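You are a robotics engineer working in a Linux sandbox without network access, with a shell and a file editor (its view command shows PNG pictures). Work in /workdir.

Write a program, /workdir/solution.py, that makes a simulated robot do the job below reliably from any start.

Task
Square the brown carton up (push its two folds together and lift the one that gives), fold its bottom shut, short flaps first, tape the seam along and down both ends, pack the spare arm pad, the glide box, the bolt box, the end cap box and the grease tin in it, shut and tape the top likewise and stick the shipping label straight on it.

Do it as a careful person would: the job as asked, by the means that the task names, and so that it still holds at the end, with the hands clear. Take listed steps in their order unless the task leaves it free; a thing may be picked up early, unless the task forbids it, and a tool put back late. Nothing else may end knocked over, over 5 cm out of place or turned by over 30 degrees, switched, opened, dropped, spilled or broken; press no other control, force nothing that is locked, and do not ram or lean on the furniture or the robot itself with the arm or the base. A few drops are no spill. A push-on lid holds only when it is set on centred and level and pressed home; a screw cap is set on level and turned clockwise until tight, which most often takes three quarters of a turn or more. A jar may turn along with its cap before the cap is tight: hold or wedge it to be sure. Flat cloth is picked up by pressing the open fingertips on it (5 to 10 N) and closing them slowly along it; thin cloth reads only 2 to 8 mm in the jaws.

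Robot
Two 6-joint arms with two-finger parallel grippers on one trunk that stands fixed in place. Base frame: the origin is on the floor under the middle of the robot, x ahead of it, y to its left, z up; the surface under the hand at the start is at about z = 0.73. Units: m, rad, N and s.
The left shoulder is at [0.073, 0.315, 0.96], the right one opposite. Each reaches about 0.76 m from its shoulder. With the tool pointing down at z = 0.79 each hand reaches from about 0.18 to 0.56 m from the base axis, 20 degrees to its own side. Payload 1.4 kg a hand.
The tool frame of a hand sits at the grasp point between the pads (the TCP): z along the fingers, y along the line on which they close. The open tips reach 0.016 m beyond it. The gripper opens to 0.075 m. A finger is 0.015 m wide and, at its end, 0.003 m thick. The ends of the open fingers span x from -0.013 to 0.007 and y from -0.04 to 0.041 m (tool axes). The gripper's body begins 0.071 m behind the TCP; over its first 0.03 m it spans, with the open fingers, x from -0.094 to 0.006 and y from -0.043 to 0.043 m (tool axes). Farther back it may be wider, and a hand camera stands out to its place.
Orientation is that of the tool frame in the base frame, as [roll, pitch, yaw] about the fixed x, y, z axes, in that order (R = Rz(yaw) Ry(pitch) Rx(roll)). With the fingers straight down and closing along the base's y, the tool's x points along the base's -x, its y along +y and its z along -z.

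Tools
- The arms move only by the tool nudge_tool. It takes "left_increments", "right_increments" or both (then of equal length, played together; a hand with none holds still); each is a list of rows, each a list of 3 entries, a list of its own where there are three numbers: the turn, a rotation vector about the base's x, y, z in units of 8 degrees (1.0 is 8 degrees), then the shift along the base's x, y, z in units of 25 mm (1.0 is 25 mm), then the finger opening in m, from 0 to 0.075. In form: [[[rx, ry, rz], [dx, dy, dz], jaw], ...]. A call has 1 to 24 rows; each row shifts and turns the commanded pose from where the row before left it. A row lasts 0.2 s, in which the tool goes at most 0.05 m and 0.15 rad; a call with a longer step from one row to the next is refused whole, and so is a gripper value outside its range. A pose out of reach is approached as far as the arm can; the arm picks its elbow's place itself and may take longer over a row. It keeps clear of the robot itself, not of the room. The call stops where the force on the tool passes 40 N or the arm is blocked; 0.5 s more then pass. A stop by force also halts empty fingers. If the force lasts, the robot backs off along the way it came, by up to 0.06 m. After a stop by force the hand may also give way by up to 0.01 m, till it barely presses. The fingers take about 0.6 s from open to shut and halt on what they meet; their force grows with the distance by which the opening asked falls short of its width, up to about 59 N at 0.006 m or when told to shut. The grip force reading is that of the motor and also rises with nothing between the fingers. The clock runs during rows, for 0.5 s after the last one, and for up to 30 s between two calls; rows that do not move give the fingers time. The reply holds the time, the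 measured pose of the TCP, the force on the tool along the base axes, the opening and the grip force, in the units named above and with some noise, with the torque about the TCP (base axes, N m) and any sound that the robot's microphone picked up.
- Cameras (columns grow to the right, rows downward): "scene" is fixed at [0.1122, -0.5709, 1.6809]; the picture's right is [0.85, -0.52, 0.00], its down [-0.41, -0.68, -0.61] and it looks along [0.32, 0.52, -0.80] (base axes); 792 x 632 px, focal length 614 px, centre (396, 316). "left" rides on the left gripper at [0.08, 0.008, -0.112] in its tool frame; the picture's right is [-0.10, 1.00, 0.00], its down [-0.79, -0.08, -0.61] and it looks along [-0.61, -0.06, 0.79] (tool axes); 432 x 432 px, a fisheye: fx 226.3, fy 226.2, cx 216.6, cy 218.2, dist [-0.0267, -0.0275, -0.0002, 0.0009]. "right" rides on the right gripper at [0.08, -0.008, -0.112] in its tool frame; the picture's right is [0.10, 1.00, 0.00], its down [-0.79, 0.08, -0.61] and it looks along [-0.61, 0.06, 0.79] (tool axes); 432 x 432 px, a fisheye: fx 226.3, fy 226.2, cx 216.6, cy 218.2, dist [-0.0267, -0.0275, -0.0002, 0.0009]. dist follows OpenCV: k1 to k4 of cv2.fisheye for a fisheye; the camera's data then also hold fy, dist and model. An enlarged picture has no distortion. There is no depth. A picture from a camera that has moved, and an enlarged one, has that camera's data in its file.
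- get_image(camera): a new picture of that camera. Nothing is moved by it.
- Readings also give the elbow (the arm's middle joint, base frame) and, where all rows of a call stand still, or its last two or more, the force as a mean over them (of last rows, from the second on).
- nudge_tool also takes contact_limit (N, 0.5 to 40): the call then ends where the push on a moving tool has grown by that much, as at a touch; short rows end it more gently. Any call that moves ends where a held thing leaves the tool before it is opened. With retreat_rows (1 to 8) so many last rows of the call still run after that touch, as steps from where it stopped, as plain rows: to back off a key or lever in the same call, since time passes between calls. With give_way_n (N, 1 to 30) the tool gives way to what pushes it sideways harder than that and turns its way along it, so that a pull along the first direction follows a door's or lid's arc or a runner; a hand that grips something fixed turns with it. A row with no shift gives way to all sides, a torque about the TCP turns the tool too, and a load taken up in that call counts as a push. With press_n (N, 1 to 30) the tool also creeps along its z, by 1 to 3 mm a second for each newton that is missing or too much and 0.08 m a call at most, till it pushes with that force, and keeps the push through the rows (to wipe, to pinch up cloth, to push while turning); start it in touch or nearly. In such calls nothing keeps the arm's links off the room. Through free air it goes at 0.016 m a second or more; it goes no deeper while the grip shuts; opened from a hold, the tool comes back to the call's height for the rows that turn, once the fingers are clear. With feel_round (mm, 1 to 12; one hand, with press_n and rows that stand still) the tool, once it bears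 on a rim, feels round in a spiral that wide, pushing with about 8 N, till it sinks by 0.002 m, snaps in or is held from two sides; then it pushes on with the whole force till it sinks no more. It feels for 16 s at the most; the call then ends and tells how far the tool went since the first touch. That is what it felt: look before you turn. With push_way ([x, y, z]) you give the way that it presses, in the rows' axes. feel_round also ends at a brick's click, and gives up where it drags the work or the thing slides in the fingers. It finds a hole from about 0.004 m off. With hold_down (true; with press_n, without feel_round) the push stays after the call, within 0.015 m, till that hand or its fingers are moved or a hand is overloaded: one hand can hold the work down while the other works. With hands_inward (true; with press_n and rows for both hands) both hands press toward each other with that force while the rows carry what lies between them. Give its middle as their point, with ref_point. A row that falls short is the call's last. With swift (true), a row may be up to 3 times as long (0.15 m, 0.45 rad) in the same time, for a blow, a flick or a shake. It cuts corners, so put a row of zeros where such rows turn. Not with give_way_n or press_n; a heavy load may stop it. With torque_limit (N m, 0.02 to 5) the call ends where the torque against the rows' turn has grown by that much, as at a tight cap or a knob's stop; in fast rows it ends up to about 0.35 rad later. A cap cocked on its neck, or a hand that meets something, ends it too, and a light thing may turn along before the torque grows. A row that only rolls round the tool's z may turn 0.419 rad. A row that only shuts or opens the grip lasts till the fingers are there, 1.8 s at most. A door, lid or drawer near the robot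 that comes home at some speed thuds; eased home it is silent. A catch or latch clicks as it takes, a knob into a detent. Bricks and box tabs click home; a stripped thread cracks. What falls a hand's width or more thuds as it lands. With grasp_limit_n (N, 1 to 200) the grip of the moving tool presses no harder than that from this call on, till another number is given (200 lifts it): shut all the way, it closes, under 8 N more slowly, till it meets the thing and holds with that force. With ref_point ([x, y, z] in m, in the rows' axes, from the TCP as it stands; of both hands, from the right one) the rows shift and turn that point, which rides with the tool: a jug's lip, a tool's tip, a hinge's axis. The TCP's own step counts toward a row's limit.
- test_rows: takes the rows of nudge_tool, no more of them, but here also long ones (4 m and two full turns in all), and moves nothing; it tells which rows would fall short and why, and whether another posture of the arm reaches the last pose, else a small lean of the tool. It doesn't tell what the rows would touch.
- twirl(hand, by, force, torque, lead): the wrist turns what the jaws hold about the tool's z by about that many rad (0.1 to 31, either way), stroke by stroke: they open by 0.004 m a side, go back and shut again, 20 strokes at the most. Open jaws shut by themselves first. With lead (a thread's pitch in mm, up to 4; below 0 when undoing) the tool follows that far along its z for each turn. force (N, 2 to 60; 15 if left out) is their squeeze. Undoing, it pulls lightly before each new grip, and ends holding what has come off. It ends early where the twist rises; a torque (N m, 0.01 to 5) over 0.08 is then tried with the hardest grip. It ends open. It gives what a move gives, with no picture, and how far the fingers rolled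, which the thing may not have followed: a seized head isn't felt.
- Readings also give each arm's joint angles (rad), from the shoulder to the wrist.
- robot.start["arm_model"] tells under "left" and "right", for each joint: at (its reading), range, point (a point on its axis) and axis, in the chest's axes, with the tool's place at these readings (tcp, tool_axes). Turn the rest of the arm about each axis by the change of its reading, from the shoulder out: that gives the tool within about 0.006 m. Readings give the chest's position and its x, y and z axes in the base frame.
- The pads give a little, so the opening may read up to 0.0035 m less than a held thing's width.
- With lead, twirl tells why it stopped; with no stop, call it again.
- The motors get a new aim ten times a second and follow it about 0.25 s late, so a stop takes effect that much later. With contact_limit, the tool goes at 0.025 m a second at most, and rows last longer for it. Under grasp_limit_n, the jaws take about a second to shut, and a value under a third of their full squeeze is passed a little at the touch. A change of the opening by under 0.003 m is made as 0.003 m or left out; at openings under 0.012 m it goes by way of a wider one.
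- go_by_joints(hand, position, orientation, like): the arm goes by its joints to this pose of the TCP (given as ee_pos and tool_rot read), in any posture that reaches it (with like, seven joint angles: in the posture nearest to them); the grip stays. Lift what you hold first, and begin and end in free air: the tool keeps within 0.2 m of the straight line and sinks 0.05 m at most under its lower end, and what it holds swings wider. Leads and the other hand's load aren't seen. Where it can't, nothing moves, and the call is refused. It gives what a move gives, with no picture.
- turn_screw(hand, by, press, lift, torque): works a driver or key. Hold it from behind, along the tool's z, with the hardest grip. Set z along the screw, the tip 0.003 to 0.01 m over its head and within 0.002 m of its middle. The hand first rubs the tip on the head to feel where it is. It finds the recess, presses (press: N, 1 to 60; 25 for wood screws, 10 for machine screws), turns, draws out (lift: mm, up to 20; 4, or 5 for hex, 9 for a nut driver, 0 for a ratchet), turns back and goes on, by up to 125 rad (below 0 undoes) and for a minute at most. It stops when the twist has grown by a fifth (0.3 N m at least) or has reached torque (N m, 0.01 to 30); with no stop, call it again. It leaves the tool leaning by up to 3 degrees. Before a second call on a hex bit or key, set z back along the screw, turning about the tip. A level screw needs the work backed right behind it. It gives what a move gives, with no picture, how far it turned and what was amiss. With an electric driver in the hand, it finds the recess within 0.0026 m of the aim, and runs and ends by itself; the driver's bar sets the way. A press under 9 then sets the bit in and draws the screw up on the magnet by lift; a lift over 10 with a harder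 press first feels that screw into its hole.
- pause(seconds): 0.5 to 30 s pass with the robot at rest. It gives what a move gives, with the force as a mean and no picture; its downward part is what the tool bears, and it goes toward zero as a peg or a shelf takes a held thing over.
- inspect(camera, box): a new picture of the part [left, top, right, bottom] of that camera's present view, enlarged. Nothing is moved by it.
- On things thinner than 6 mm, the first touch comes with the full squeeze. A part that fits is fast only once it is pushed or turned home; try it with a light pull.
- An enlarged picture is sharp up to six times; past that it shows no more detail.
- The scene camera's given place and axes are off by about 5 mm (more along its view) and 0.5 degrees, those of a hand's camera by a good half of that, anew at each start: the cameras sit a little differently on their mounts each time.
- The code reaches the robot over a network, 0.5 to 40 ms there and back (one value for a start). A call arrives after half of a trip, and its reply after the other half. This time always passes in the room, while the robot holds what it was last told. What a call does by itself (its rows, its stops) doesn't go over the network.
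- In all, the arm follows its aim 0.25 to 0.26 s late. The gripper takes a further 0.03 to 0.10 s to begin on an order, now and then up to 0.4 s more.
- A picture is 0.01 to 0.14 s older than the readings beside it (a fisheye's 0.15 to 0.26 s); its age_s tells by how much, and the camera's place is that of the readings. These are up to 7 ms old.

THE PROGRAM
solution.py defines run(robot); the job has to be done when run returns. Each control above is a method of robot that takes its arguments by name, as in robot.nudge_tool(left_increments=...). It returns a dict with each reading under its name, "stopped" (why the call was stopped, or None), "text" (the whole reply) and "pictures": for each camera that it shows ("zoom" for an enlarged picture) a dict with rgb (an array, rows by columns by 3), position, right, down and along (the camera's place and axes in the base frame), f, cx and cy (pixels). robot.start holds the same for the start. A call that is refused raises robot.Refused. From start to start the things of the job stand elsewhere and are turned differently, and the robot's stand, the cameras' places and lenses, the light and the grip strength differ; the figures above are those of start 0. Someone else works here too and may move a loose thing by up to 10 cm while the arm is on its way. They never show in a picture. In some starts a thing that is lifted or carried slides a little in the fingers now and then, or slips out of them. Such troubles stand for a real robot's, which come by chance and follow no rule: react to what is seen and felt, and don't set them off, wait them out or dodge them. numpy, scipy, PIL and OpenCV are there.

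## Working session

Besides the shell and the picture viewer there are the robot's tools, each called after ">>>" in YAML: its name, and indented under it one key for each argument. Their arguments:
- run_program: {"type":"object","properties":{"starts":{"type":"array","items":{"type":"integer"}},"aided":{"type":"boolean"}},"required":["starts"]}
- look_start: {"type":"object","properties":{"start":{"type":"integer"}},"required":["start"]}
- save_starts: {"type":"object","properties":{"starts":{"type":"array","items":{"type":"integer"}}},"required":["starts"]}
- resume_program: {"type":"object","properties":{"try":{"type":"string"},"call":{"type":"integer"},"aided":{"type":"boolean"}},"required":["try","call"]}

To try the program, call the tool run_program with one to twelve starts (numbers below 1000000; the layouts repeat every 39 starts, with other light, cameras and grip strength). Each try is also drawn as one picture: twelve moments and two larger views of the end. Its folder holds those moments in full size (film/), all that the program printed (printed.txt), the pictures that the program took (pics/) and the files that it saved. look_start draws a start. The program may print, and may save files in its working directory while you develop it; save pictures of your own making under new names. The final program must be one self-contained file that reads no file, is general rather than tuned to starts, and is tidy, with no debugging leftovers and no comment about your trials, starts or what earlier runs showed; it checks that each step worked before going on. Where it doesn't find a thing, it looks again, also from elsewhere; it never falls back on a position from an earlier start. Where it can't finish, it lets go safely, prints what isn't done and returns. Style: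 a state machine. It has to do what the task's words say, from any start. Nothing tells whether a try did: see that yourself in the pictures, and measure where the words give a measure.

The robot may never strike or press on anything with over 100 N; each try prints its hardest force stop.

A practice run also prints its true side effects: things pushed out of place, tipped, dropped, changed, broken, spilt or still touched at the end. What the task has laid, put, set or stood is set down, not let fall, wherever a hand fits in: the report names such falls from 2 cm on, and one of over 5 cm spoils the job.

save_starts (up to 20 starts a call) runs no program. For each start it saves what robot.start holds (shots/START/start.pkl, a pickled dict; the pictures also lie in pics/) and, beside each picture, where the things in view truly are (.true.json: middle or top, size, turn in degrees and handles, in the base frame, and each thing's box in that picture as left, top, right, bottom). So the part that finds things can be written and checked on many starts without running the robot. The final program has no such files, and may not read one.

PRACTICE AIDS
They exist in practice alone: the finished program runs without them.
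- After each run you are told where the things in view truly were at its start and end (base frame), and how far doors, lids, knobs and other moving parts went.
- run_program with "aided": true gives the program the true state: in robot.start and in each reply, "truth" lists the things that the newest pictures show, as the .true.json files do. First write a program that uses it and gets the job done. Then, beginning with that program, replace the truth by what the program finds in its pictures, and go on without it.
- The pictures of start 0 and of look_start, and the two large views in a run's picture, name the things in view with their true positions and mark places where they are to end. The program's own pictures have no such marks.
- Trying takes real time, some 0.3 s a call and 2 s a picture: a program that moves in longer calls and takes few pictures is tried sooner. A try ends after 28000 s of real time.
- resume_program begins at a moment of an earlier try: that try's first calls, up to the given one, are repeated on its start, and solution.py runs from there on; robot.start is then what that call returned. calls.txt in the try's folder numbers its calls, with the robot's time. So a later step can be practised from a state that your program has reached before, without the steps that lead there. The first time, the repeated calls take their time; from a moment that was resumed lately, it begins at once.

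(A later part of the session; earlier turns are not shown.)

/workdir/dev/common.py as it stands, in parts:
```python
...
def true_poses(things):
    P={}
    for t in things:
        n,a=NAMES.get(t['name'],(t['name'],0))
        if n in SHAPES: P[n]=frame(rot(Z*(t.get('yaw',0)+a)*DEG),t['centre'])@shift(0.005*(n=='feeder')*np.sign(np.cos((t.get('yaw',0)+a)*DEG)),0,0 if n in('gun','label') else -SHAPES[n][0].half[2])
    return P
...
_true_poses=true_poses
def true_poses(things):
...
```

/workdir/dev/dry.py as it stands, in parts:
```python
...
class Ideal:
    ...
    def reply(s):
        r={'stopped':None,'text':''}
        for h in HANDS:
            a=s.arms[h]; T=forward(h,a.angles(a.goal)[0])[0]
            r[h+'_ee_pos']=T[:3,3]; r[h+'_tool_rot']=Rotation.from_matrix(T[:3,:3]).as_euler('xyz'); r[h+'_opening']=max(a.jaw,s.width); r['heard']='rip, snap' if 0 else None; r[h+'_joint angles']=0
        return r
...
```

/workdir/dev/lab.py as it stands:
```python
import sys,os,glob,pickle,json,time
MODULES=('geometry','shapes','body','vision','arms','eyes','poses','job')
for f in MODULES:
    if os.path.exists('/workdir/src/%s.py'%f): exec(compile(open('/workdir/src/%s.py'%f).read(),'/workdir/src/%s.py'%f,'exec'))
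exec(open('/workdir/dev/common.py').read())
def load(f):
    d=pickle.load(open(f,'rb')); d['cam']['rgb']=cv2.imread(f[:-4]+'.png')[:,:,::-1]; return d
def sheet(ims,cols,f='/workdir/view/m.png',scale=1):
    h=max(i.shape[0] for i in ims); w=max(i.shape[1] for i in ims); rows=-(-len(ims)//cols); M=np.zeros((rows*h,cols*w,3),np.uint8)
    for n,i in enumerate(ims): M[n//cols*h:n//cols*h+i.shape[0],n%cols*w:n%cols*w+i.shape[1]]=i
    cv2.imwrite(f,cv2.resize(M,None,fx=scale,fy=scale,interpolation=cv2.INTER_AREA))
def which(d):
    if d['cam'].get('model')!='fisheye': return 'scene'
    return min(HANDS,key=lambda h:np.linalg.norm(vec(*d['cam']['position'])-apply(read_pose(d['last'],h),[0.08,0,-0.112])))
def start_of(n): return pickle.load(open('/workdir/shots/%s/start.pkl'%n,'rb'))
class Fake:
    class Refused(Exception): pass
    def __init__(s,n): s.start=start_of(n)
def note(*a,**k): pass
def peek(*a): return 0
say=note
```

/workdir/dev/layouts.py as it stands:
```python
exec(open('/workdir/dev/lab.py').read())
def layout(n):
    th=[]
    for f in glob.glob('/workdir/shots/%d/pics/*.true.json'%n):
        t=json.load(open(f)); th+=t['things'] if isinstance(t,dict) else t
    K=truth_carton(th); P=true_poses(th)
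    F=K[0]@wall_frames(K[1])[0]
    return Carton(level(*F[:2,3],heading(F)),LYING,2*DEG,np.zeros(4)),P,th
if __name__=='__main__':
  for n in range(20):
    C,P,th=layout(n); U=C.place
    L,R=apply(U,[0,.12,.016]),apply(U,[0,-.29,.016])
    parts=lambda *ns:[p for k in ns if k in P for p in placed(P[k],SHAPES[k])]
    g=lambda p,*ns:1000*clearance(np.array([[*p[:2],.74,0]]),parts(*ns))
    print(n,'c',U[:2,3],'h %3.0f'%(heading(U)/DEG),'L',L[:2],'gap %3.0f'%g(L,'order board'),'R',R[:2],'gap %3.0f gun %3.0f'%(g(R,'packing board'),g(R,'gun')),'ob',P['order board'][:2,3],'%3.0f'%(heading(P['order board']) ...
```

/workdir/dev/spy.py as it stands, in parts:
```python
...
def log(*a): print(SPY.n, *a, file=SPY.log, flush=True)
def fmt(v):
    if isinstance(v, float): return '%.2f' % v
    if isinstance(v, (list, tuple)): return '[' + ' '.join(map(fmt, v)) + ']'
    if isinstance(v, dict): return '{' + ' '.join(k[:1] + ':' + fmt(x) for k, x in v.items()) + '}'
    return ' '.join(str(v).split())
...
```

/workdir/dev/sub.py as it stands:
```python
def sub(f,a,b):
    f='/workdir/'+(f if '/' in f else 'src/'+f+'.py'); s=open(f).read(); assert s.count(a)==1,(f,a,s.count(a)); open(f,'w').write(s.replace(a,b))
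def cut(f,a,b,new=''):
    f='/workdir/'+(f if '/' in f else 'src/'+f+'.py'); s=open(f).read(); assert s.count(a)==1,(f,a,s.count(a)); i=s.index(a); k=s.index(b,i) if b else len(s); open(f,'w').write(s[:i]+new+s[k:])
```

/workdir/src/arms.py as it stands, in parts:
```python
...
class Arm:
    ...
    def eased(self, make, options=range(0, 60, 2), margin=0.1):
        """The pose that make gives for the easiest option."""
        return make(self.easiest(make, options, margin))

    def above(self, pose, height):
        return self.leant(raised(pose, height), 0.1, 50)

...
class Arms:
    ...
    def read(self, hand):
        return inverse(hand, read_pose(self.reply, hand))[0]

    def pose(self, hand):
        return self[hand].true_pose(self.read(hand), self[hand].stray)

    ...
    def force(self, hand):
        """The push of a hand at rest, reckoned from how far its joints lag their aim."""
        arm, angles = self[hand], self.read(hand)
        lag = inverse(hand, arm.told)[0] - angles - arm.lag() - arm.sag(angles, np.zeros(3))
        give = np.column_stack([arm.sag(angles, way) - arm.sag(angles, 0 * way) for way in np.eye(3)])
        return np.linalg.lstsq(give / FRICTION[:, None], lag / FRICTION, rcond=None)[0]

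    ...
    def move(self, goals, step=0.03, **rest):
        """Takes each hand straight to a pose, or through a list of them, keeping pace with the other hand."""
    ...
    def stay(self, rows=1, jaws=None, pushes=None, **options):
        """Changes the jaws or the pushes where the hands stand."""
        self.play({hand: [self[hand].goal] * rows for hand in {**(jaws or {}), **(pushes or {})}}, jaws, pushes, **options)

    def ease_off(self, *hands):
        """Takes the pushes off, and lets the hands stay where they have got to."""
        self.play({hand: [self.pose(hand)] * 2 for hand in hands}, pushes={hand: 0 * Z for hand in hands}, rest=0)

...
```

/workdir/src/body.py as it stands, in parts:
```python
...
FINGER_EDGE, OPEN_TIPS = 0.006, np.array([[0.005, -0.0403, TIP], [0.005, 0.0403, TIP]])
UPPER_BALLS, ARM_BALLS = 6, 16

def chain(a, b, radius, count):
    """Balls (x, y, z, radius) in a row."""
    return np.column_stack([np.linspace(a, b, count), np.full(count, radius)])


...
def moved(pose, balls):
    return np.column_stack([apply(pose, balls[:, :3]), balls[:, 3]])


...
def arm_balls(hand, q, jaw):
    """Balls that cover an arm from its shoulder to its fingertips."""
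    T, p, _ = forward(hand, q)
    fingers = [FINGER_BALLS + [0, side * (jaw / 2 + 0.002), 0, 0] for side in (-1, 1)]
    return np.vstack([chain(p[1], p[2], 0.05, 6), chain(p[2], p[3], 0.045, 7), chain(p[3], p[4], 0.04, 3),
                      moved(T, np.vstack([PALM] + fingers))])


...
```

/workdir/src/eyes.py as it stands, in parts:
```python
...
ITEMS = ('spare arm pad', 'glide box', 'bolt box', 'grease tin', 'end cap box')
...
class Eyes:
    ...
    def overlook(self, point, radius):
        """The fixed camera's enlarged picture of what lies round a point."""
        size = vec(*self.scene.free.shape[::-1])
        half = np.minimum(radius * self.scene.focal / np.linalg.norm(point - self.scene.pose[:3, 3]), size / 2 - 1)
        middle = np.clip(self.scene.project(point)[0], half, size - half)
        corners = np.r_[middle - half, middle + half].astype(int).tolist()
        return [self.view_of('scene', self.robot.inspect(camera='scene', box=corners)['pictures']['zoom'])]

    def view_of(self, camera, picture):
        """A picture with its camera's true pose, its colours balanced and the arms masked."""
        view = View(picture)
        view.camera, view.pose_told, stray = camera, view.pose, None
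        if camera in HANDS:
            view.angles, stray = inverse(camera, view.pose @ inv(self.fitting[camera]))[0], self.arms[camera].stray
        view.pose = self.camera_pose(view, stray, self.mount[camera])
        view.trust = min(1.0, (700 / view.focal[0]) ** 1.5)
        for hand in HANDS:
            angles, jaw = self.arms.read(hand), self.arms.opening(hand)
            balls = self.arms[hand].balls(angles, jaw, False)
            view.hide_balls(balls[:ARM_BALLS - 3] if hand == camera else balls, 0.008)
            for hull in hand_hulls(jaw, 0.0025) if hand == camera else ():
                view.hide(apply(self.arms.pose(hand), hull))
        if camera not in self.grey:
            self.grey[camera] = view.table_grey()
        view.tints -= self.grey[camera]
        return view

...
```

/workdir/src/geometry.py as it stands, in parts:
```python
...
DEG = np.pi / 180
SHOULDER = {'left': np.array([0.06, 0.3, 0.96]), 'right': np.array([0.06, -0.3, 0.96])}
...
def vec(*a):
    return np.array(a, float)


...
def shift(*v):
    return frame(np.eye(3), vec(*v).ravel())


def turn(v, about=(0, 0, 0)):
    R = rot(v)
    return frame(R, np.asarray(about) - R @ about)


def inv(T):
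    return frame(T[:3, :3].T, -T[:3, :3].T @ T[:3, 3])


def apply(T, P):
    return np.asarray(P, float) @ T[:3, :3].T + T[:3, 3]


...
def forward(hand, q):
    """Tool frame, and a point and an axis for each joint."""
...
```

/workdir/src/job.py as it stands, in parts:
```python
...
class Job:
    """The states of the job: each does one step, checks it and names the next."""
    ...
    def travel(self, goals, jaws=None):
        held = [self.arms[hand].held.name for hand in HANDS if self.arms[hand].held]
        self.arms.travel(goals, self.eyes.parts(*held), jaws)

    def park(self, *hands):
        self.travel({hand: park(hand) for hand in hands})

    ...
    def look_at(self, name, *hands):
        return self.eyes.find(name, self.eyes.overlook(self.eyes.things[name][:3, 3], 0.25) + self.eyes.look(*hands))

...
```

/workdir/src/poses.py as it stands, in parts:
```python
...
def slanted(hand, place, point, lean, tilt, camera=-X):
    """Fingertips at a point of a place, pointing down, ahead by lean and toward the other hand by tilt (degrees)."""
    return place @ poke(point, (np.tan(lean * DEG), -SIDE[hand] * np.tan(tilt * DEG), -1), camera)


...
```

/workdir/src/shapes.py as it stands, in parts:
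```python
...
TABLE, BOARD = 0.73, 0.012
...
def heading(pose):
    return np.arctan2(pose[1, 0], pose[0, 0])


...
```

View /workdir/view/m.png

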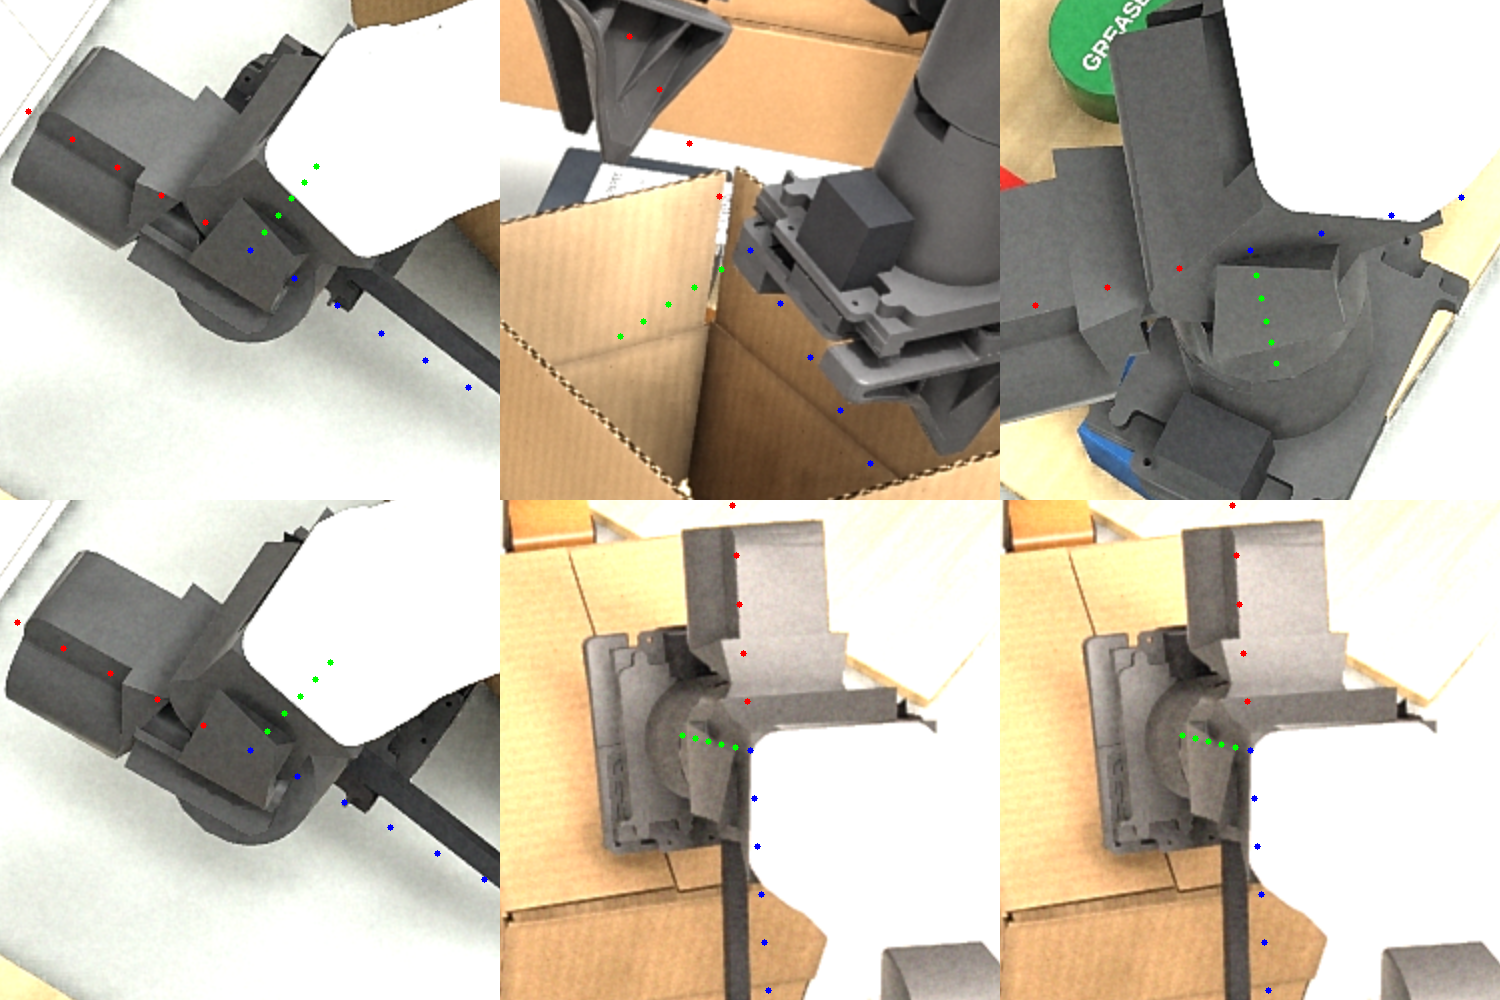

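```bash
cd /workdir && cat > dev/t22.py <<'E'
exec(open('/workdir/dev/lab.py').read())
for n in range(20):
    T=[]
    for f in glob.glob('shots/%d/pics/*.true.json'%n): 
        d=json.load(open(f)); T+=d if isinstance(d,list) else d.get('things',d.get('truth'))
    P=true_poses(T); B=P['order board']; B=B if B[0,0]>0 else B@turn(np.pi*Z)
    print(n,'board %.3f %.3f %3.0f'%(*B[:2,3],heading(B)/DEG),' '.join('%s(%4.0f %4.0f r%.2f)'%(k[:3],*(inv(B)@P[k])[:2,3]*1000,np.linalg.norm((P[k][:3,3]-SHOULDER['left'])[:2])) for k in ITEMS if k in P))
E
python3 dev/t22.py; cat dev/dd; cat dev/dry.py 2>/dev/null | head -80
```

```text
0 board 0.485 0.376  -1 spa( -95   -1 r0.34) gli( 115  -40 r0.54) bol(  20  -46 r0.45) gre(  10   50 r0.45) end( 115   55 r0.56)
1 board 0.590 0.338  -9 spa( -95    0 r0.44) gli( 116  -40 r0.64) bol(  21  -45 r0.54) gre(  10   50 r0.55) end( 115   56 r0.66)
2 board 0.668 0.291   4 spa(  95    0 r0.70) gli(-115   39 r0.49) bol( -20   44 r0.59) gre( -10  -51 r0.60) end(-114  -57 r0.50)
3 board 0.560 0.335   0 spa(  95    0 r0.60) gli(-115   40 r0.39) bol( -20   45 r0.49) gre( -10  -50 r0.49) end(-115  -55 r0.39)
4 board 0.496 0.302  -4 spa(  95    1 r0.53) gli(-115   40 r0.33) bol( -20   46 r0.42) gre( -10  -50 r0.43) end(-116  -54 r0.32)
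5 board 0.615 0.318   0 spa( -95    0 r0.46) gli( 115  -40 r0.67) bol(  20  -45 r0.58) gre(  10   50 r0.57) end( 115   55 r0.67)
6 board 0.506 0.444  -3 spa(  94   -1 r0.56) gli(-115   40 r0.38) bol( -20   45 r0.47) gre( -10  -51 r0.44) end(-115  -55 r0.34)
7 board 0.415 0.270  -4 spa(  95    1 r0.45) gli(-115   39 r0.24) bol( -20   45 r0.34) gre(  -9  -51 r0.35) end(-114  -56 r0.25)
8 board 0.548 0.282   4 spa(  95    1 r0.58) gli(-116   39 r0.37) bol( -20   45 r0.47) gre(  -9  -49 r0.49) end(-114  -55 r0.39)
9 board 0.609 0.400   9 spa(  95    0 r0.65) gli(-115   41 r0.45) bol( -20   46 r0.54) gre( -11  -49 r0.55) end(-116  -54 r0.44)
10 board 0.507 0.248 -15 spa(  95   -0 r0.54) gli(-115   40 r0.35) bol( -20   44 r0.44) gre(  -9  -50 r0.44) end(-115  -56 r0.33)
11 board 0.470 0.242  -4 spa(  94    1 r0.51) gli(-116   39 r0.30) bol( -21   45 r0.39) gre( -11  -50 r0.41) end(-115  -56 r0.31)
12 board 0.429 0.242  -8 spa(  95    0 r0.47) gli(-115   39 r0.26) bol( -19   45 r0.36) gre(  -9  -50 r0.37) end(-114  -55 r0.27)
13 board 0.517 0.287   3 spa( -95    0 r0.36) gli( 115  -38 r0.58) bol(  20  -44 r0.48) gre(  10   51 r0.47) end( 114   56 r0.57)
14 board 0.503 0.354  -6 spa( -95    0 r0.35) gli( 115  -40 r0.55) bol(  20  -45 r0.46) gre(  10   50 r0.47) end( 115   55 r0.57)
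15 board 0.541 0.469  -7 spa(  96   -0 r0.60) gli(-115   40 r0.43) bol( -20   45 r0.51) gre( -10  -51 r0.48) end(-115  -54 r0.38)
16 board 0.633 0.276 -10 spa(  95    0 r0.67) gli(-114   41 r0.47) bol( -20   46 r0.56) gre( -10  -49 r0.56) end(-115  -54 r0.45)
17 board 0.502 0.378   2 spa(  95    0 r0.54) gli(-115   41 r0.35) bol( -19   46 r0.44) gre( -10  -49 r0.43) end(-115  -54 r0.33)
18 board 0.462 0.277  -6 spa(  95    0 r0.50) gli(-115   39 r0.29) bol( -20   45 r0.39) gre( -10  -50 r0.39) end(-115  -55 r0.29)
19 board 0.487 0.447  -8 spa(  95    0 r0.54) gli(-115   41 r0.38) bol( -20   45 r0.46) gre( -10  -50 r0.42) end(-116  -54 r0.32)
#!/bin/bash
export OMP_NUM_THREADS=1 OPENBLAS_NUM_THREADS=1; cd /workdir
echo ${@:-0 1 2 3 4 5 6 7 8 9 10 11 12 13 14 15 16 17 18 19} | tr ' ' '\n' | xargs -P2 -I{} sh -c 'python3 dev/dry.py {} > /tmp/dry_{}.txt 2>&1'
for n in ${@:-0 1 2 3 4 5 6 7 8 9 10 11 12 13 14 15 16 17 18 19}; do grep -v calls /tmp/dry_$n.txt | uniq; done
"""dry run of job states on a saved layout with a perfect fake robot and perfect eyes; reports reach margins and clearances"""
exec(open('/workdir/dev/layouts.py').read().split("if __name__")[0])
class Ideal:
    class Refused(Exception): pass
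    def __init__(s,n): s.start=start_of(n); s.calls=0; s.rows=0; s.width=0.003
    def reply(s):
        r={'stopped':None,'text':''}
        for h in HANDS:
            a=s.arms[h]; T=forward(h,a.angles(a.goal)[0])[0]
            r[h+'_ee_pos']=T[:3,3]; r[h+'_tool_rot']=Rotation.from_matrix(T[:3,:3]).as_euler('xyz'); r[h+'_opening']=max(a.jaw,s.width); r['heard']='rip, snap' if 0 else None; r[h+'_joint angles']=0
        return r
    def nudge_tool(s,**k): s.calls+=1; s.rows+=len(next(iter(k.values()))); return s.reply()
    def pause(s,**k): return s.reply()
    go_by_joints=pause
def fine(jaw):
    zs=np.linspace(0.016,-0.07,12); far=np.interp(-zs,-FINGER[:,0],FINGER[:,1]); th=np.interp(-zs,-FINGER[:,0],FINGER[:,2])
    return np.array([(x,sd*(jaw/2+k*t),z,0) for z,f,t in zip(zs,far,th) for x in np.linspace(f,0.006,4) for sd in(-1,1) for k in(0,1)])
def dry(n):
    C,P,th=layout(n); r=Ideal(n); j=Job(r); r.arms=j.arms; j.eyes.things=dict(P); j.eyes.carton=C
    j.eyes.look=lambda *c:[]; j.eyes.overlook=lambda *a:[]; j.eyes.first_look=j.eyes.find_small_things=lambda v:0; j.eyes.calibrate=lambda *a:1
    def find(views,guesses=None,**k):
        if guesses: j.eyes.carton=guesses[{'squeeze':1,'square_up':2,'fold_long':1}.get(j.state,0)]
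        return j.eyes.carton
    j.eyes.find_carton=find; j.eyes.find_held=j.eyes.sight_fingertips=lambda *a:1; j.eyes.find_flaps=lambda v,f:j.eyes.carton.flaps[f]/DEG
    def findthing(name,views): r.width=HANDLING.get(name,[0.003])[0]; return j.eyes.things[name]
    j.eyes.find=findthing
    for k in('order board','packing board','gun','feeder','label'):
        if k in P: j.eyes.things[k]=slid(P[k],(0,0,-np.pi*np.round(heading(P[k])/np.pi)))
    play=j.arms.play; j.worst={}; j.tag=''
    def watch(paths,jaws=None,*a,**k):
        A=j.arms; n=max(map(len,paths.values())); line=sys._getframe(1)
        while 'job.py' not in line.f_code.co_filename or line.f_code.co_name in('travel','park','go_to_carton'): line=line.f_back
        around=j.eyes.parts('carton',*[x.held.name for x in A.arm.values() if x.held],*j.ignore,*{'take':[line.f_locals.get('name')],'put':[line.f_locals.get('name')]+(['packing board'] if line.f_locals.get('name')=='gun' else []),'put_gun':['gun'],'pack':j.packed+[line.f_locals.get('name')],'label':['label'],'press_label':['label']}.get(line.f_code.co_name,[]),*(['order board']+list(ITEMS) if j.state.endswith('board') and line.f_code.co_name in('haul','drag') else []))
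        for i in range(n):
            T={h:paths[h][min(i,len(paths[h])-1)] if h in paths else A[h].goal for h in HANDS}; q={h:A[h].angles(T[h]) for h in HANDS}
            jw={h:np.atleast_1d((jaws or {}).get(h,A[h].jaw)) for h in HANDS}; jw={h:v[min(i,len(v)-1)] for h,v in jw.items()}
            B={h:A[h].balls(q[h][0],jw[h]) for h in HANDS}; w={}; pts={}
            for h in HANDS:
                w['reach '+h[0]]=q[h][1]; pts[h]=np.vstack([B[h][UPPER_BALLS:ARM_BALLS+len(PALM)],moved(T[h],fine(jw[h])),B[h][ARM_BALLS+len(PALM)+2*len(FINGER_BALLS):]]); w['around '+h[0]]=clearance(pts[h],around); w['trunk '+h[0]]=clearance(B[h][UPPER_BALLS:],TRUNK[:1]); w['mast '+h[0]]=clearance(B[h][UPPER_BALLS:],TRUNK[1:])
                w['table '+h[0]]=clearance(B[h][UPPER_BALLS:ARM_BALLS+len(PALM)],FIXED[2:3]); w['self '+h[0]]=ball_gap(B[h][:UPPER_BALLS],B[h][ARM_BALLS:])
            w['arms']=ball_gap(B['left'],B['right'])
            for key,v in w.items():
                if v<j.worst.get(key,(9,))[0]:
                    why=''; h={'l':'left','r':'right'}.get(key[-1])
                    if 'reach' in key: d=np.r_[q[h][0]-JOINT_LOW,JOINT_HIGH-q[h][0]]; why=' %s%d'%('-+'[d.argmin()//6],d.argmin()%6) if d.min()<v+1e-6 else ' far'
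                    if 'around' in key and v<0.004: b=pts[h]; near=min((k for k in j.eyes.things if any(p.pose is not None and np.allclose(p.pose,placed(j.eyes.things[k],SHAPES[k])[0].pose) for p in around)),key=lambda k:clearance(b,placed(j.eyes.things[k],SHAPES[k]))); why=' '+near[:7]
                    j.worst[key]=(v,line.f_lineno,why)
        return play(paths,jaws,*a,**k)
    j.arms.play=watch; j.ignore=()
    return j
def report(j,n,state):
    bad={k:v for k,v in j.worst.items() if v[0]<(0.04 if 'reach' in k else 0.03 if 'trunk' in k else 0.004)}; j.worst={}
    if bad: print(n,state,'; '.join('%s %.3f@%d%s'%(k,*v) for k,v in bad.items()))
def go(n,stop=None):
    j=dry(n); st='survey'
    while st and st!=stop:
        j.state=st
        try: nxt=getattr(j,st)()
        except Trouble as t:
            import traceback; print(n,st,'TROUBLE',t,[f.lineno for f in traceback.extract_tb(t.__traceback__) if 'job.py' in f.filename]); return j
        report(j,n,st); st=nxt
    return j
if __name__=='__main__' and len(sys.argv)>1:
    for n in sys.argv[1:]: j=go(int(n)); print(n,'calls',j.arms.robot.calls,'rows',j.arms.robot.rows)
```

```bash
cd /workdir && cat dev/build.py && python3 - <<'E'
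exec(open('/workdir/dev/sub.py').read())
sub('body',"UPPER_BALLS, ARM_BALLS = 6, 16","UPPER_BALLS, WRIST_BALLS, ARM_BALLS = 6, 13, 18")
sub('body',"    T, p, _ = forward(hand, q)\n    fingers","    T, p, axes = forward(hand, q)\n    fingers")
sub('body',"""chain(p[3], p[4], 0.04, 3),
                      moved(T""","""chain(p[3], p[4], 0.04, 3),
                      chain(p[4] + 0.04 * axes[4], p[4] + 0.068 * axes[4], 0.033, 2), moved(T""")
sub('eyes',"balls[:ARM_BALLS - 3]","balls[:WRIST_BALLS]")
E
cat > dev/x_pull.py <<'E'
def fetch_board(self):
    arms, arm, things = self.arms, self.arms['left'], self.eyes.things
    self.park('right')
    def true_x(): self.eyes.overlook(things['order board'][:3,3],0.25); return _true_poses(SPY.truth.values())['order board'][0,3]
    for N,T0 in ((14,9),(18,11)):
        before=self.look_at('order board')
        for name in ITEMS: self.look_at(name)
        def tip(place,height):
            point=apply(place,(-0.063*np.sign(before[0,0]),-0.012,BOARD+height))
            return arm.eased(lambda lean: slanted('left',np.eye(4),point,lean,0,Y))
        self.travel(dict(left=tip(before,0.06)),dict(left=0))
        arms.move(dict(left=[tip(before,0.015),tip(before,-0.002)]),0.012)
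        x0=true_x(); t0=arms.tip('left')
        def row(tag): log('  ',tag,'tip %.0f z %.0f board %.0f'%((arms.tip('left')-t0)[0]*1000,(arms.tip('left')-t0)[2]*1000,(true_x()-x0)*1000),'F',fmt(arms.force('left')),'read',fmt(vec(*arms.reply['left_contact_force'])),'lean %.0f'%(np.arcsin(arms.pose('left')[0,2])/DEG))
        for T in np.linspace(0,T0,4):
            arms.stay(3,pushes=dict(left=-N*Z-T*X)); row('N%d T%.0f'%(N,T))
        for k in range(1,5):
            arms.move(dict(left=tip(shift(-0.015*k,0,0)@before,-0.002)),0.008); row('go %d'%(15*k))
        arms.ease_off('left'); arms.move(dict(left=arm.above(arms.pose('left'),0.06))); row('off')
        for name in ITEMS+('order board',): things[name]=shift(true_x()-x0,0,0)@things[name]
Job.fetch_board=fetch_board
E
python3 dev/build.py resume=073_start2:fetch_board extra=dev/x_pull.py
```

```text
"""build.py final | build.py [stop=STATE] [resume=RUN:STATE] [NAME=python] [extra=file]"""
import sys,glob,pickle,base64,os
R='/workdir/'; args=dict(a.split('=',1) for a in sys.argv[1:] if '=' in a)
src=''.join(open(R+'src/%s.py'%f).read() for f in('head','geometry','shapes','body','vision','arms','eyes','poses','job') if os.path.exists(R+'src/%s.py'%f))
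if 'final' in sys.argv: src=''.join(l for l in src.splitlines(True) if not l.rstrip().endswith('# dev'))
else:
    src+=open(R+'dev/common.py').read()+open(R+'dev/spy.py').read()+'STOP=%r\nSTATE=None\n'%args.pop('stop',None)
    if 'resume' in args:
        run,name=args.pop('resume').split(':'); run=glob.glob(R+'runs/%s*'%run)[0]; st=pickle.load(open(run+'/marks.pkl','rb'))[name]
        src+='STATE=pickle.loads(base64.b64decode(%r))\n'%base64.b64encode(pickle.dumps(st)); src+='array=np.array;METAS=%r\n'%{c:{k:v for k,v in p.items() if k!='rgb'}|{'shape':p['rgb'].shape} for c,p in pickle.load(open(R+'shots/%s/start.pkl'%run.split('start')[-1],'rb'))['pictures'].items()}; print('resume',os.path.basename(run),'call',st['n'])
    if 'extra' in args: src+=open(args.pop('extra')).read()
    src+=''.join('%s=%s\n'%kv for kv in args.items())
compile(src,'solution.py','exec'); open(R+'solution.py','w').write(src)
resume 073_start2 call 321
```

>>> resume_program:
  try: "073_start2"
  call: 321
  aided: true

```text
start 2: the program ran to its end; ended at 501 s after 69 calls; force stops 0; side effects: order board was pushed out of place; picture: runs/074_start2/film.png
truly, at the start (base frame, m): brown carton middle [0.418, 0.022, 0.732], turned -82.0 degrees; spare arm pad middle [0.763, 0.298, 0.754], turned -86.0 degrees; brown carton inside top [0.374, 0.016, 0.818], turned -82.0 degrees; glide box middle [0.551, 0.322, 0.761], turned -86.0 degrees; bolt box middle [0.645, 0.334, 0.757], turned -86.0 degrees; end cap box middle [0.558, 0.227, 0.759], turned 4.0 degrees; grease tin middle [0.662, 0.24, 0.757], turned -86.0 degrees; shipping label middle [0.533, -0.491, 0.817], turned -86.0 degrees; brown carton back bottom flap middle [0.347, -0.159, 0.742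], turned to 0.0 degrees (shut 90.0, open 0.0); brown carton back wall middle [0.44, -0.146, 0.742], turned to 178.0 degrees (shut 90.0, open 0.0); brown carton front bottom flap middle [0.325, 0.01, 0.732], turned to 0.0 degrees (shut 90.0, open 0.0); brown carton left bottom flap middle [0.324, 0.045, 0.739], turned to 0.0 degrees (shut 90.0, open 0.0); teal work t-shirt middle [0.477, 0.622, 0.774], its own corners (two of the hem, then the upper outer ends) [[0.383, 0.614, 0.734], [0.488, 0.642, 0.732], [0.397, 0.494, 0.742], [0.408, 0.682, 0.731]], the middle of its top edge [0.588, 0.59, 0.734], 12% lying open; brown carton left wall middle [0.413, 0.057, 0.739], turned to 2.0 degrees (shut 90.0, open 0.0); brown carton back top flap middle [0.533, -0.134, 0.742], turned to 0.0 degrees (shut 90.0, open 0.0); brown carton front top flap middle [0.511, 0.035, 0.732], turned to 0.0 degrees (shut 90.0, open 0.0)
truly, at the end (base frame, m): brown carton middle [0.348, -0.113, 0.782], turned 133.0 degrees; spare arm pad middle [0.568, 0.305, 0.754], turned -88.0 degrees; brown carton inside top [0.411, -0.054, 0.738], turned 133.0 degrees; glide box middle [0.356, 0.339, 0.761], turned -88.0 degrees; bolt box middle [0.451, 0.346, 0.757], turned -88.0 degrees; end cap box middle [0.359, 0.241, 0.759], turned 0.0 degrees; grease tin middle [0.464, 0.252, 0.757], turned -88.0 degrees; shipping label middle [0.533, -0.491, 0.817], turned -86.0 degrees; order board middle [0.472, 0.302, 0.736], turned -88.0 degrees; red tape gun middle [0.378, -0.468, 0.771], turned 45.0 degrees; brown carton right wall middle [0.327, 0.035, 0.782], turned to 89.6 degrees (shut 90.0, open 0.0); brown carton right top flap middle [0.327, 0.035, 0.872], turned to -0.0 degrees (shut 90.0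, open 0.0); brown carton back wall middle [0.474, 0.007, 0.782], turned to 90.4 degrees (shut 90.0, open 0.0); brown carton back top flap middle [0.473, 0.006, 0.876], turned to 0.5 degrees (shut 90.0, open 0.0); brown carton right bottom flap middle [0.357, 0.004, 0.738], turned to 92.5 degrees (shut 90.0, open 0.0); packing board middle [0.513, -0.422, 0.736], turned -86.0 degrees
truly, parts that move: brown carton back bottom flap turns from 90 (shut) to 0 (open) degrees: 0 at the start, -1.5 to 90.5 on the way, 90.4 at the end; brown carton back wall turns from 90 (shut) to 0 (open) degrees: 178 at the start, 45 to 178 on the way, 90.4 at the end; brown carton front bottom flap turns from 90 (shut) to 0 (open) degrees: 0 at the start, -4 to 90.5 on the way, 90.4 at the end; brown carton left bottom flap turns from 90 (shut) to 0 (open) degrees: 0 at the start, -1.6 to 154.1 on the way, 92.8 at the end; brown carton left wall turns from 90 (shut) to 0 (open) degrees: 2 at the start, 2 to 135 on the way, 89.6 at the end; brown carton back top flap turns from 90 (shut) to 0 (open) degrees: 0 at the start, -1.5 to 2.6 on the way, 0.5 at the end; brown carton front top flap turns from 90 (shut) to 0 (open) degrees: 0 at the start, -0.9 to 4 on the way, 1.1 at the end; brown carton left top flap turns from 90 (shut) to 0 (open) degrees: 0 at the start, 0 to 0 on the way, -0 at the end
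```

```bash
cd /workdir; cut -c1-150 runs/074_start2/log.txt
```

```text
323 find met [0.83] order board at 0.669 0.292 0.729 4 err 2.2 1.4 -0.7 mm 0.2 deg
324 find met [0.51] spare arm pad at 0.762 0.298 0.742 -86 err 0.0 0.4 -0.6 mm 0.2 deg
325 find met [0.80] glide box at 0.549 0.323 0.742 -86 err 0.6 1.7 -0.1 mm 0.4 deg
326 find met [0.81] bolt box at 0.644 0.335 0.742 -86 err 0.6 1.8 -0.1 mm 0.4 deg
327 find met [0.61] grease tin at 0.661 0.241 0.742 4 err 0.4 1.6 -0.0 mm -89.7 deg
328 find met [0.92] end cap box at 0.556 0.226 0.742 3 err 0.3 1.4 -0.0 mm -0.0 deg
333    N14 T0 tip -3 z -3 board 0 F [ 0.5 -0. -14.4] read [-4.3 -0.7 18.4] lean 7
335    N14 T3 tip -7 z -5 board 0 F [ -2.6 -0.1 -13.8] read [ 8.6 -2.6 18.8] lean 6
337    N14 T6 tip -8 z -6 board 0 F [ -5.4 -0.1 -13.8] read [ 5.6 -1.3 18.5] lean 6
339    N14 T9 tip -9 z -6 board 0 F [ -8.6 -0.2 -13.4] read [ 9.5 -0.6 18.6] lean 6
341    go 15 tip -33 z -2 board -23 F [ -7.7 0.1 -14.5] read [-1.3 0.2 16.7] lean -0
343    go 30 tip -54 z -5 board -43 F [ -7.4 0. -14. ] read [11.9 -0.2 14.8] lean -4
345    go 45 tip -67 z -5 board -56 F [ -7.7 -0.3 -13.4] read [14.7 -0.4 14.3] lean -5
347    go 60 tip -96 z -4 board -86 F [ -6.6 -0.2 -14.6] read [11.8 1.8 15.9] lean -8
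350    off tip -91 z 53 board -86 F [ 0.2 -0. 0.6] read [ 8.5 0.1 -1.9] lean -7
357 find met [0.70] order board at 0.582 0.296 0.730 3 err 1.4 2.0 -0.3 mm 0.0 deg
358 find met [0.53] spare arm pad at 0.677 0.300 0.742 -87 err 0.7 0.1 -0.6 mm 0.1 deg
359 find met [0.66] glide box at 0.464 0.330 0.742 -87 err 0.2 1.1 -0.2 mm 0.3 deg
360 find met [0.90] bolt box at 0.559 0.340 0.742 -86 err 0.4 1.5 -0.2 mm 0.6 deg
361 find met [0.60] grease tin at 0.575 0.244 0.742 4 err 1.2 0.1 -0.1 mm -88.7 deg
362 find met [0.92] end cap box at 0.469 0.232 0.742 2 err 0.1 1.6 -0.2 mm 0.1 deg
367    N18 T0 tip -2 z -2 board 0 F [ -0.1 -0.1 -17.2] read [-7.1 0.4 22.8] lean -1
369    N18 T4 tip -6 z -3 board 0 F [ -3.7 -0. -17.3] read [ 0. -0.2 22.1] lean -1
371    N18 T7 tip -8 z -4 board 0 F [ -7.3 0. -17.1] read [ 1.6 0.1 22.3] lean -2
373    N18 T11 tip -10 z -4 board 0 F [-10.8 0. -17.2] read [ 8.1 0.3 22.8] lean -2
375    go 15 tip -51 z -2 board -42 F [ -9.3 -0.1 -18.9] read [12.5 0.2 19.7] lean -8
377    go 30 tip -79 z -1 board -70 F [ -8.8 -0.3 -19. ] read [12.2 1. 20.2] lean -11
379    go 45 tip -101 z -1 board -92 F [ -8.6 0. -19.7] read [11.9 0.9 20.1] lean -12
381    go 60 tip -120 z -0 board -111 F [ -8.6 0.3 -20.2] read [11.5 1.3 19.8] lean -13
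384    off tip -115 z 57 board -111 F [-0. -0.4 1.7] read [ 0.9 1. -3.3] lean -12
390 == None t=501
```

```bash
cd /workdir && for s in 2 5 19; do echo "#### $s"; awk '/== centre/{f=1} /== squeeze/{f=0} f' runs/073_start$s/log.txt | cut -c1-130; done
```

```text
#### 2
45 == centre t=66
46 carton met [0.41 0.41] at 0.415 0.022 8 open 2 flaps -0/0/-0/0 err [-0. -0.1 -0. ] 0.1 tilt -0 open 2.0 bot 0/0/0/-0 top 0/0/0/
50 carton met [0.65] at 0.417 0.023 7 open 2 flaps -0/0/-0/0 err [ 1. 1. -0.] -0.3 tilt 0 open 2.0 bot 0/0/0/-0 top 0/0/0/?
53   haul lag [17. 2. 15. 3.] pull [0. 0. 0. 0.]
54   haul lag [2. 2. 2. 3.] pull [1.5 0.2 1.4 0.3]
55   haul lag [-2. 2. -4. -0.] pull [1.7 0.4 1.5 0.6]
56   haul lag [-2. 2. -2. -1.] pull [1.5 0.6 1.2 0.6]
57   haul lag [-3. 2. -4. -1.] pull [1.4 0.8 1. 0.5]
62 carton met [0.56] at 0.542 0.031 1 open 2 flaps -0/0/0/0 err [ 1.2 2.6 -0. ] 0.4 tilt 0 open 2.0 bot 0/0/0/-0 top 0/0/0/?
#### 5
43 == centre t=64
44 carton met [0.91] at 0.438 0.025 -0 open 2 flaps 0/0/-0/0 err [-1.1 0.2 -0.1] 0.0 tilt 0 open 2.0 bot 0/0/0/-0 top 0/0/0/-0
48 carton met [0.80] at 0.439 0.026 -0 open 2 flaps 0/-0/0/0 err [-0.2 0.5 -0. ] -0.1 tilt 0 open 2.0 bot 0/0/0/-0 top 0/0/0/-0
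51   haul lag [12. 1. 11. 3.] pull [0. 0. 0. 0.]
52   haul lag [7. 1. 2. 3.] pull [1.1 0.1 1. 0.3]
53   haul lag [ 1. 2. -2. 1.] pull [1.6 0.2 1.2 0.6]
54   haul lag [-4. 1. -3. -1.] pull [1.7 0.4 1. 0.6]
55   haul lag [-7. 1. -4. -3.] pull [1.3 0.5 0.8 0.5]
56   haul lag [-6. 1. -4. -3.] pull [0.7 0.7 0.4 0.3]
57   haul lag [-6. 1. -4. -2.] pull [0.1 0.8 0.1 0. ]
62 carton met [0.64] at 0.548 0.035 -6 open 2 flaps 0/-0/0/0 err [ 0. 2.1 -0. ] -0.0 tilt 0 open 2.0 bot 0/0/0/-0 top 0/0/0/-0
63    TROUBLE centre the carton isn't between the boards T[0.539 -0.052 0.737] a[0.99 -0.11 0.00] b-6 tilt 0 open 2.0 bot 0/0/0/-0
68 carton met [0.90] at 0.548 0.034 -6 open 2 flaps 0/-0/0/0 err [-0.9 1.5 -0. ] -0.2 tilt -0 open 2.0 bot 0/0/0/-0 top 0/0/0/-0
72 carton met [0.69] at 0.550 0.034 -6 open 2 flaps 0/-0/0/0 err [ 1.4 1.5 -0. ] -0.3 tilt 0 open 2.0 bot 0/0/0/-0 top 0/0/0/-0
75   haul lag [-0. -0. 10. 0.] pull [0. 0. 0. 0.]
76   haul lag [-0. -0. 10. 0.] pull [-0. -0. 0.9 0. ]
77   haul lag [-0. -0. 9. 0.] pull [-0. -0.1 1.8 0. ]
78   haul lag [-0. -0. 9. 0.] pull [-0.1 -0.1 2.6 0.1]
79   haul lag [-1. -0. 7. 1.] pull [-0.1 -0.2 3.4 0.1]
84 carton met [0.72] at 0.553 0.036 -4 open 2 flaps 0/-0/0/0 err [-0.5 0.9 -0. ] 0.1 tilt 0 open 2.0 bot 0/0/0/-0 top 0/0/0/-0
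#### 19
44 == centre t=67
45 carton met [0.73] at 0.418 0.186 5 open 2 flaps -0/0/-0/0 err [-2.2 2.4 0.4] -0.1 tilt 0 open 2.0 bot 0/0/0/-0 top 0/0/0/-0
49 carton met [0.59] at 0.418 0.186 5 open 2 flaps -0/0/0/0 err [-1.8 3. -0. ] -0.1 tilt 0 open 2.0 bot 0/0/0/-0 top 0/0/0/-0
52   haul lag [18. 1. 10. 0.] pull [0. 0. 0. 0.]
53   haul lag [1. 0. 4. 2.] pull [1.6 0.1 0.9 0. ]
54   haul lag [-8. -1. 0. 0.] pull [1.7 0.1 1.3 0.2]
55   haul lag [-3. -2. 1. -0.] pull [1. 0. 1.3 0.2]
56   haul lag [-3. -2. -1. -0.] pull [ 0.7 -0.1 1.4 0.2]
57   haul lag [ 1. -2. -2. 1.] pull [ 0.4 -0.3 1.2 0.2]
62 carton met [0.55] at 0.566 0.170 -13 open 2 flaps -0/0/0/0 err [ 1. 3.6 -0. ] -0.1 tilt 0 open 2.0 bot 0/0/0/-0 top 0/0/0/-0
```

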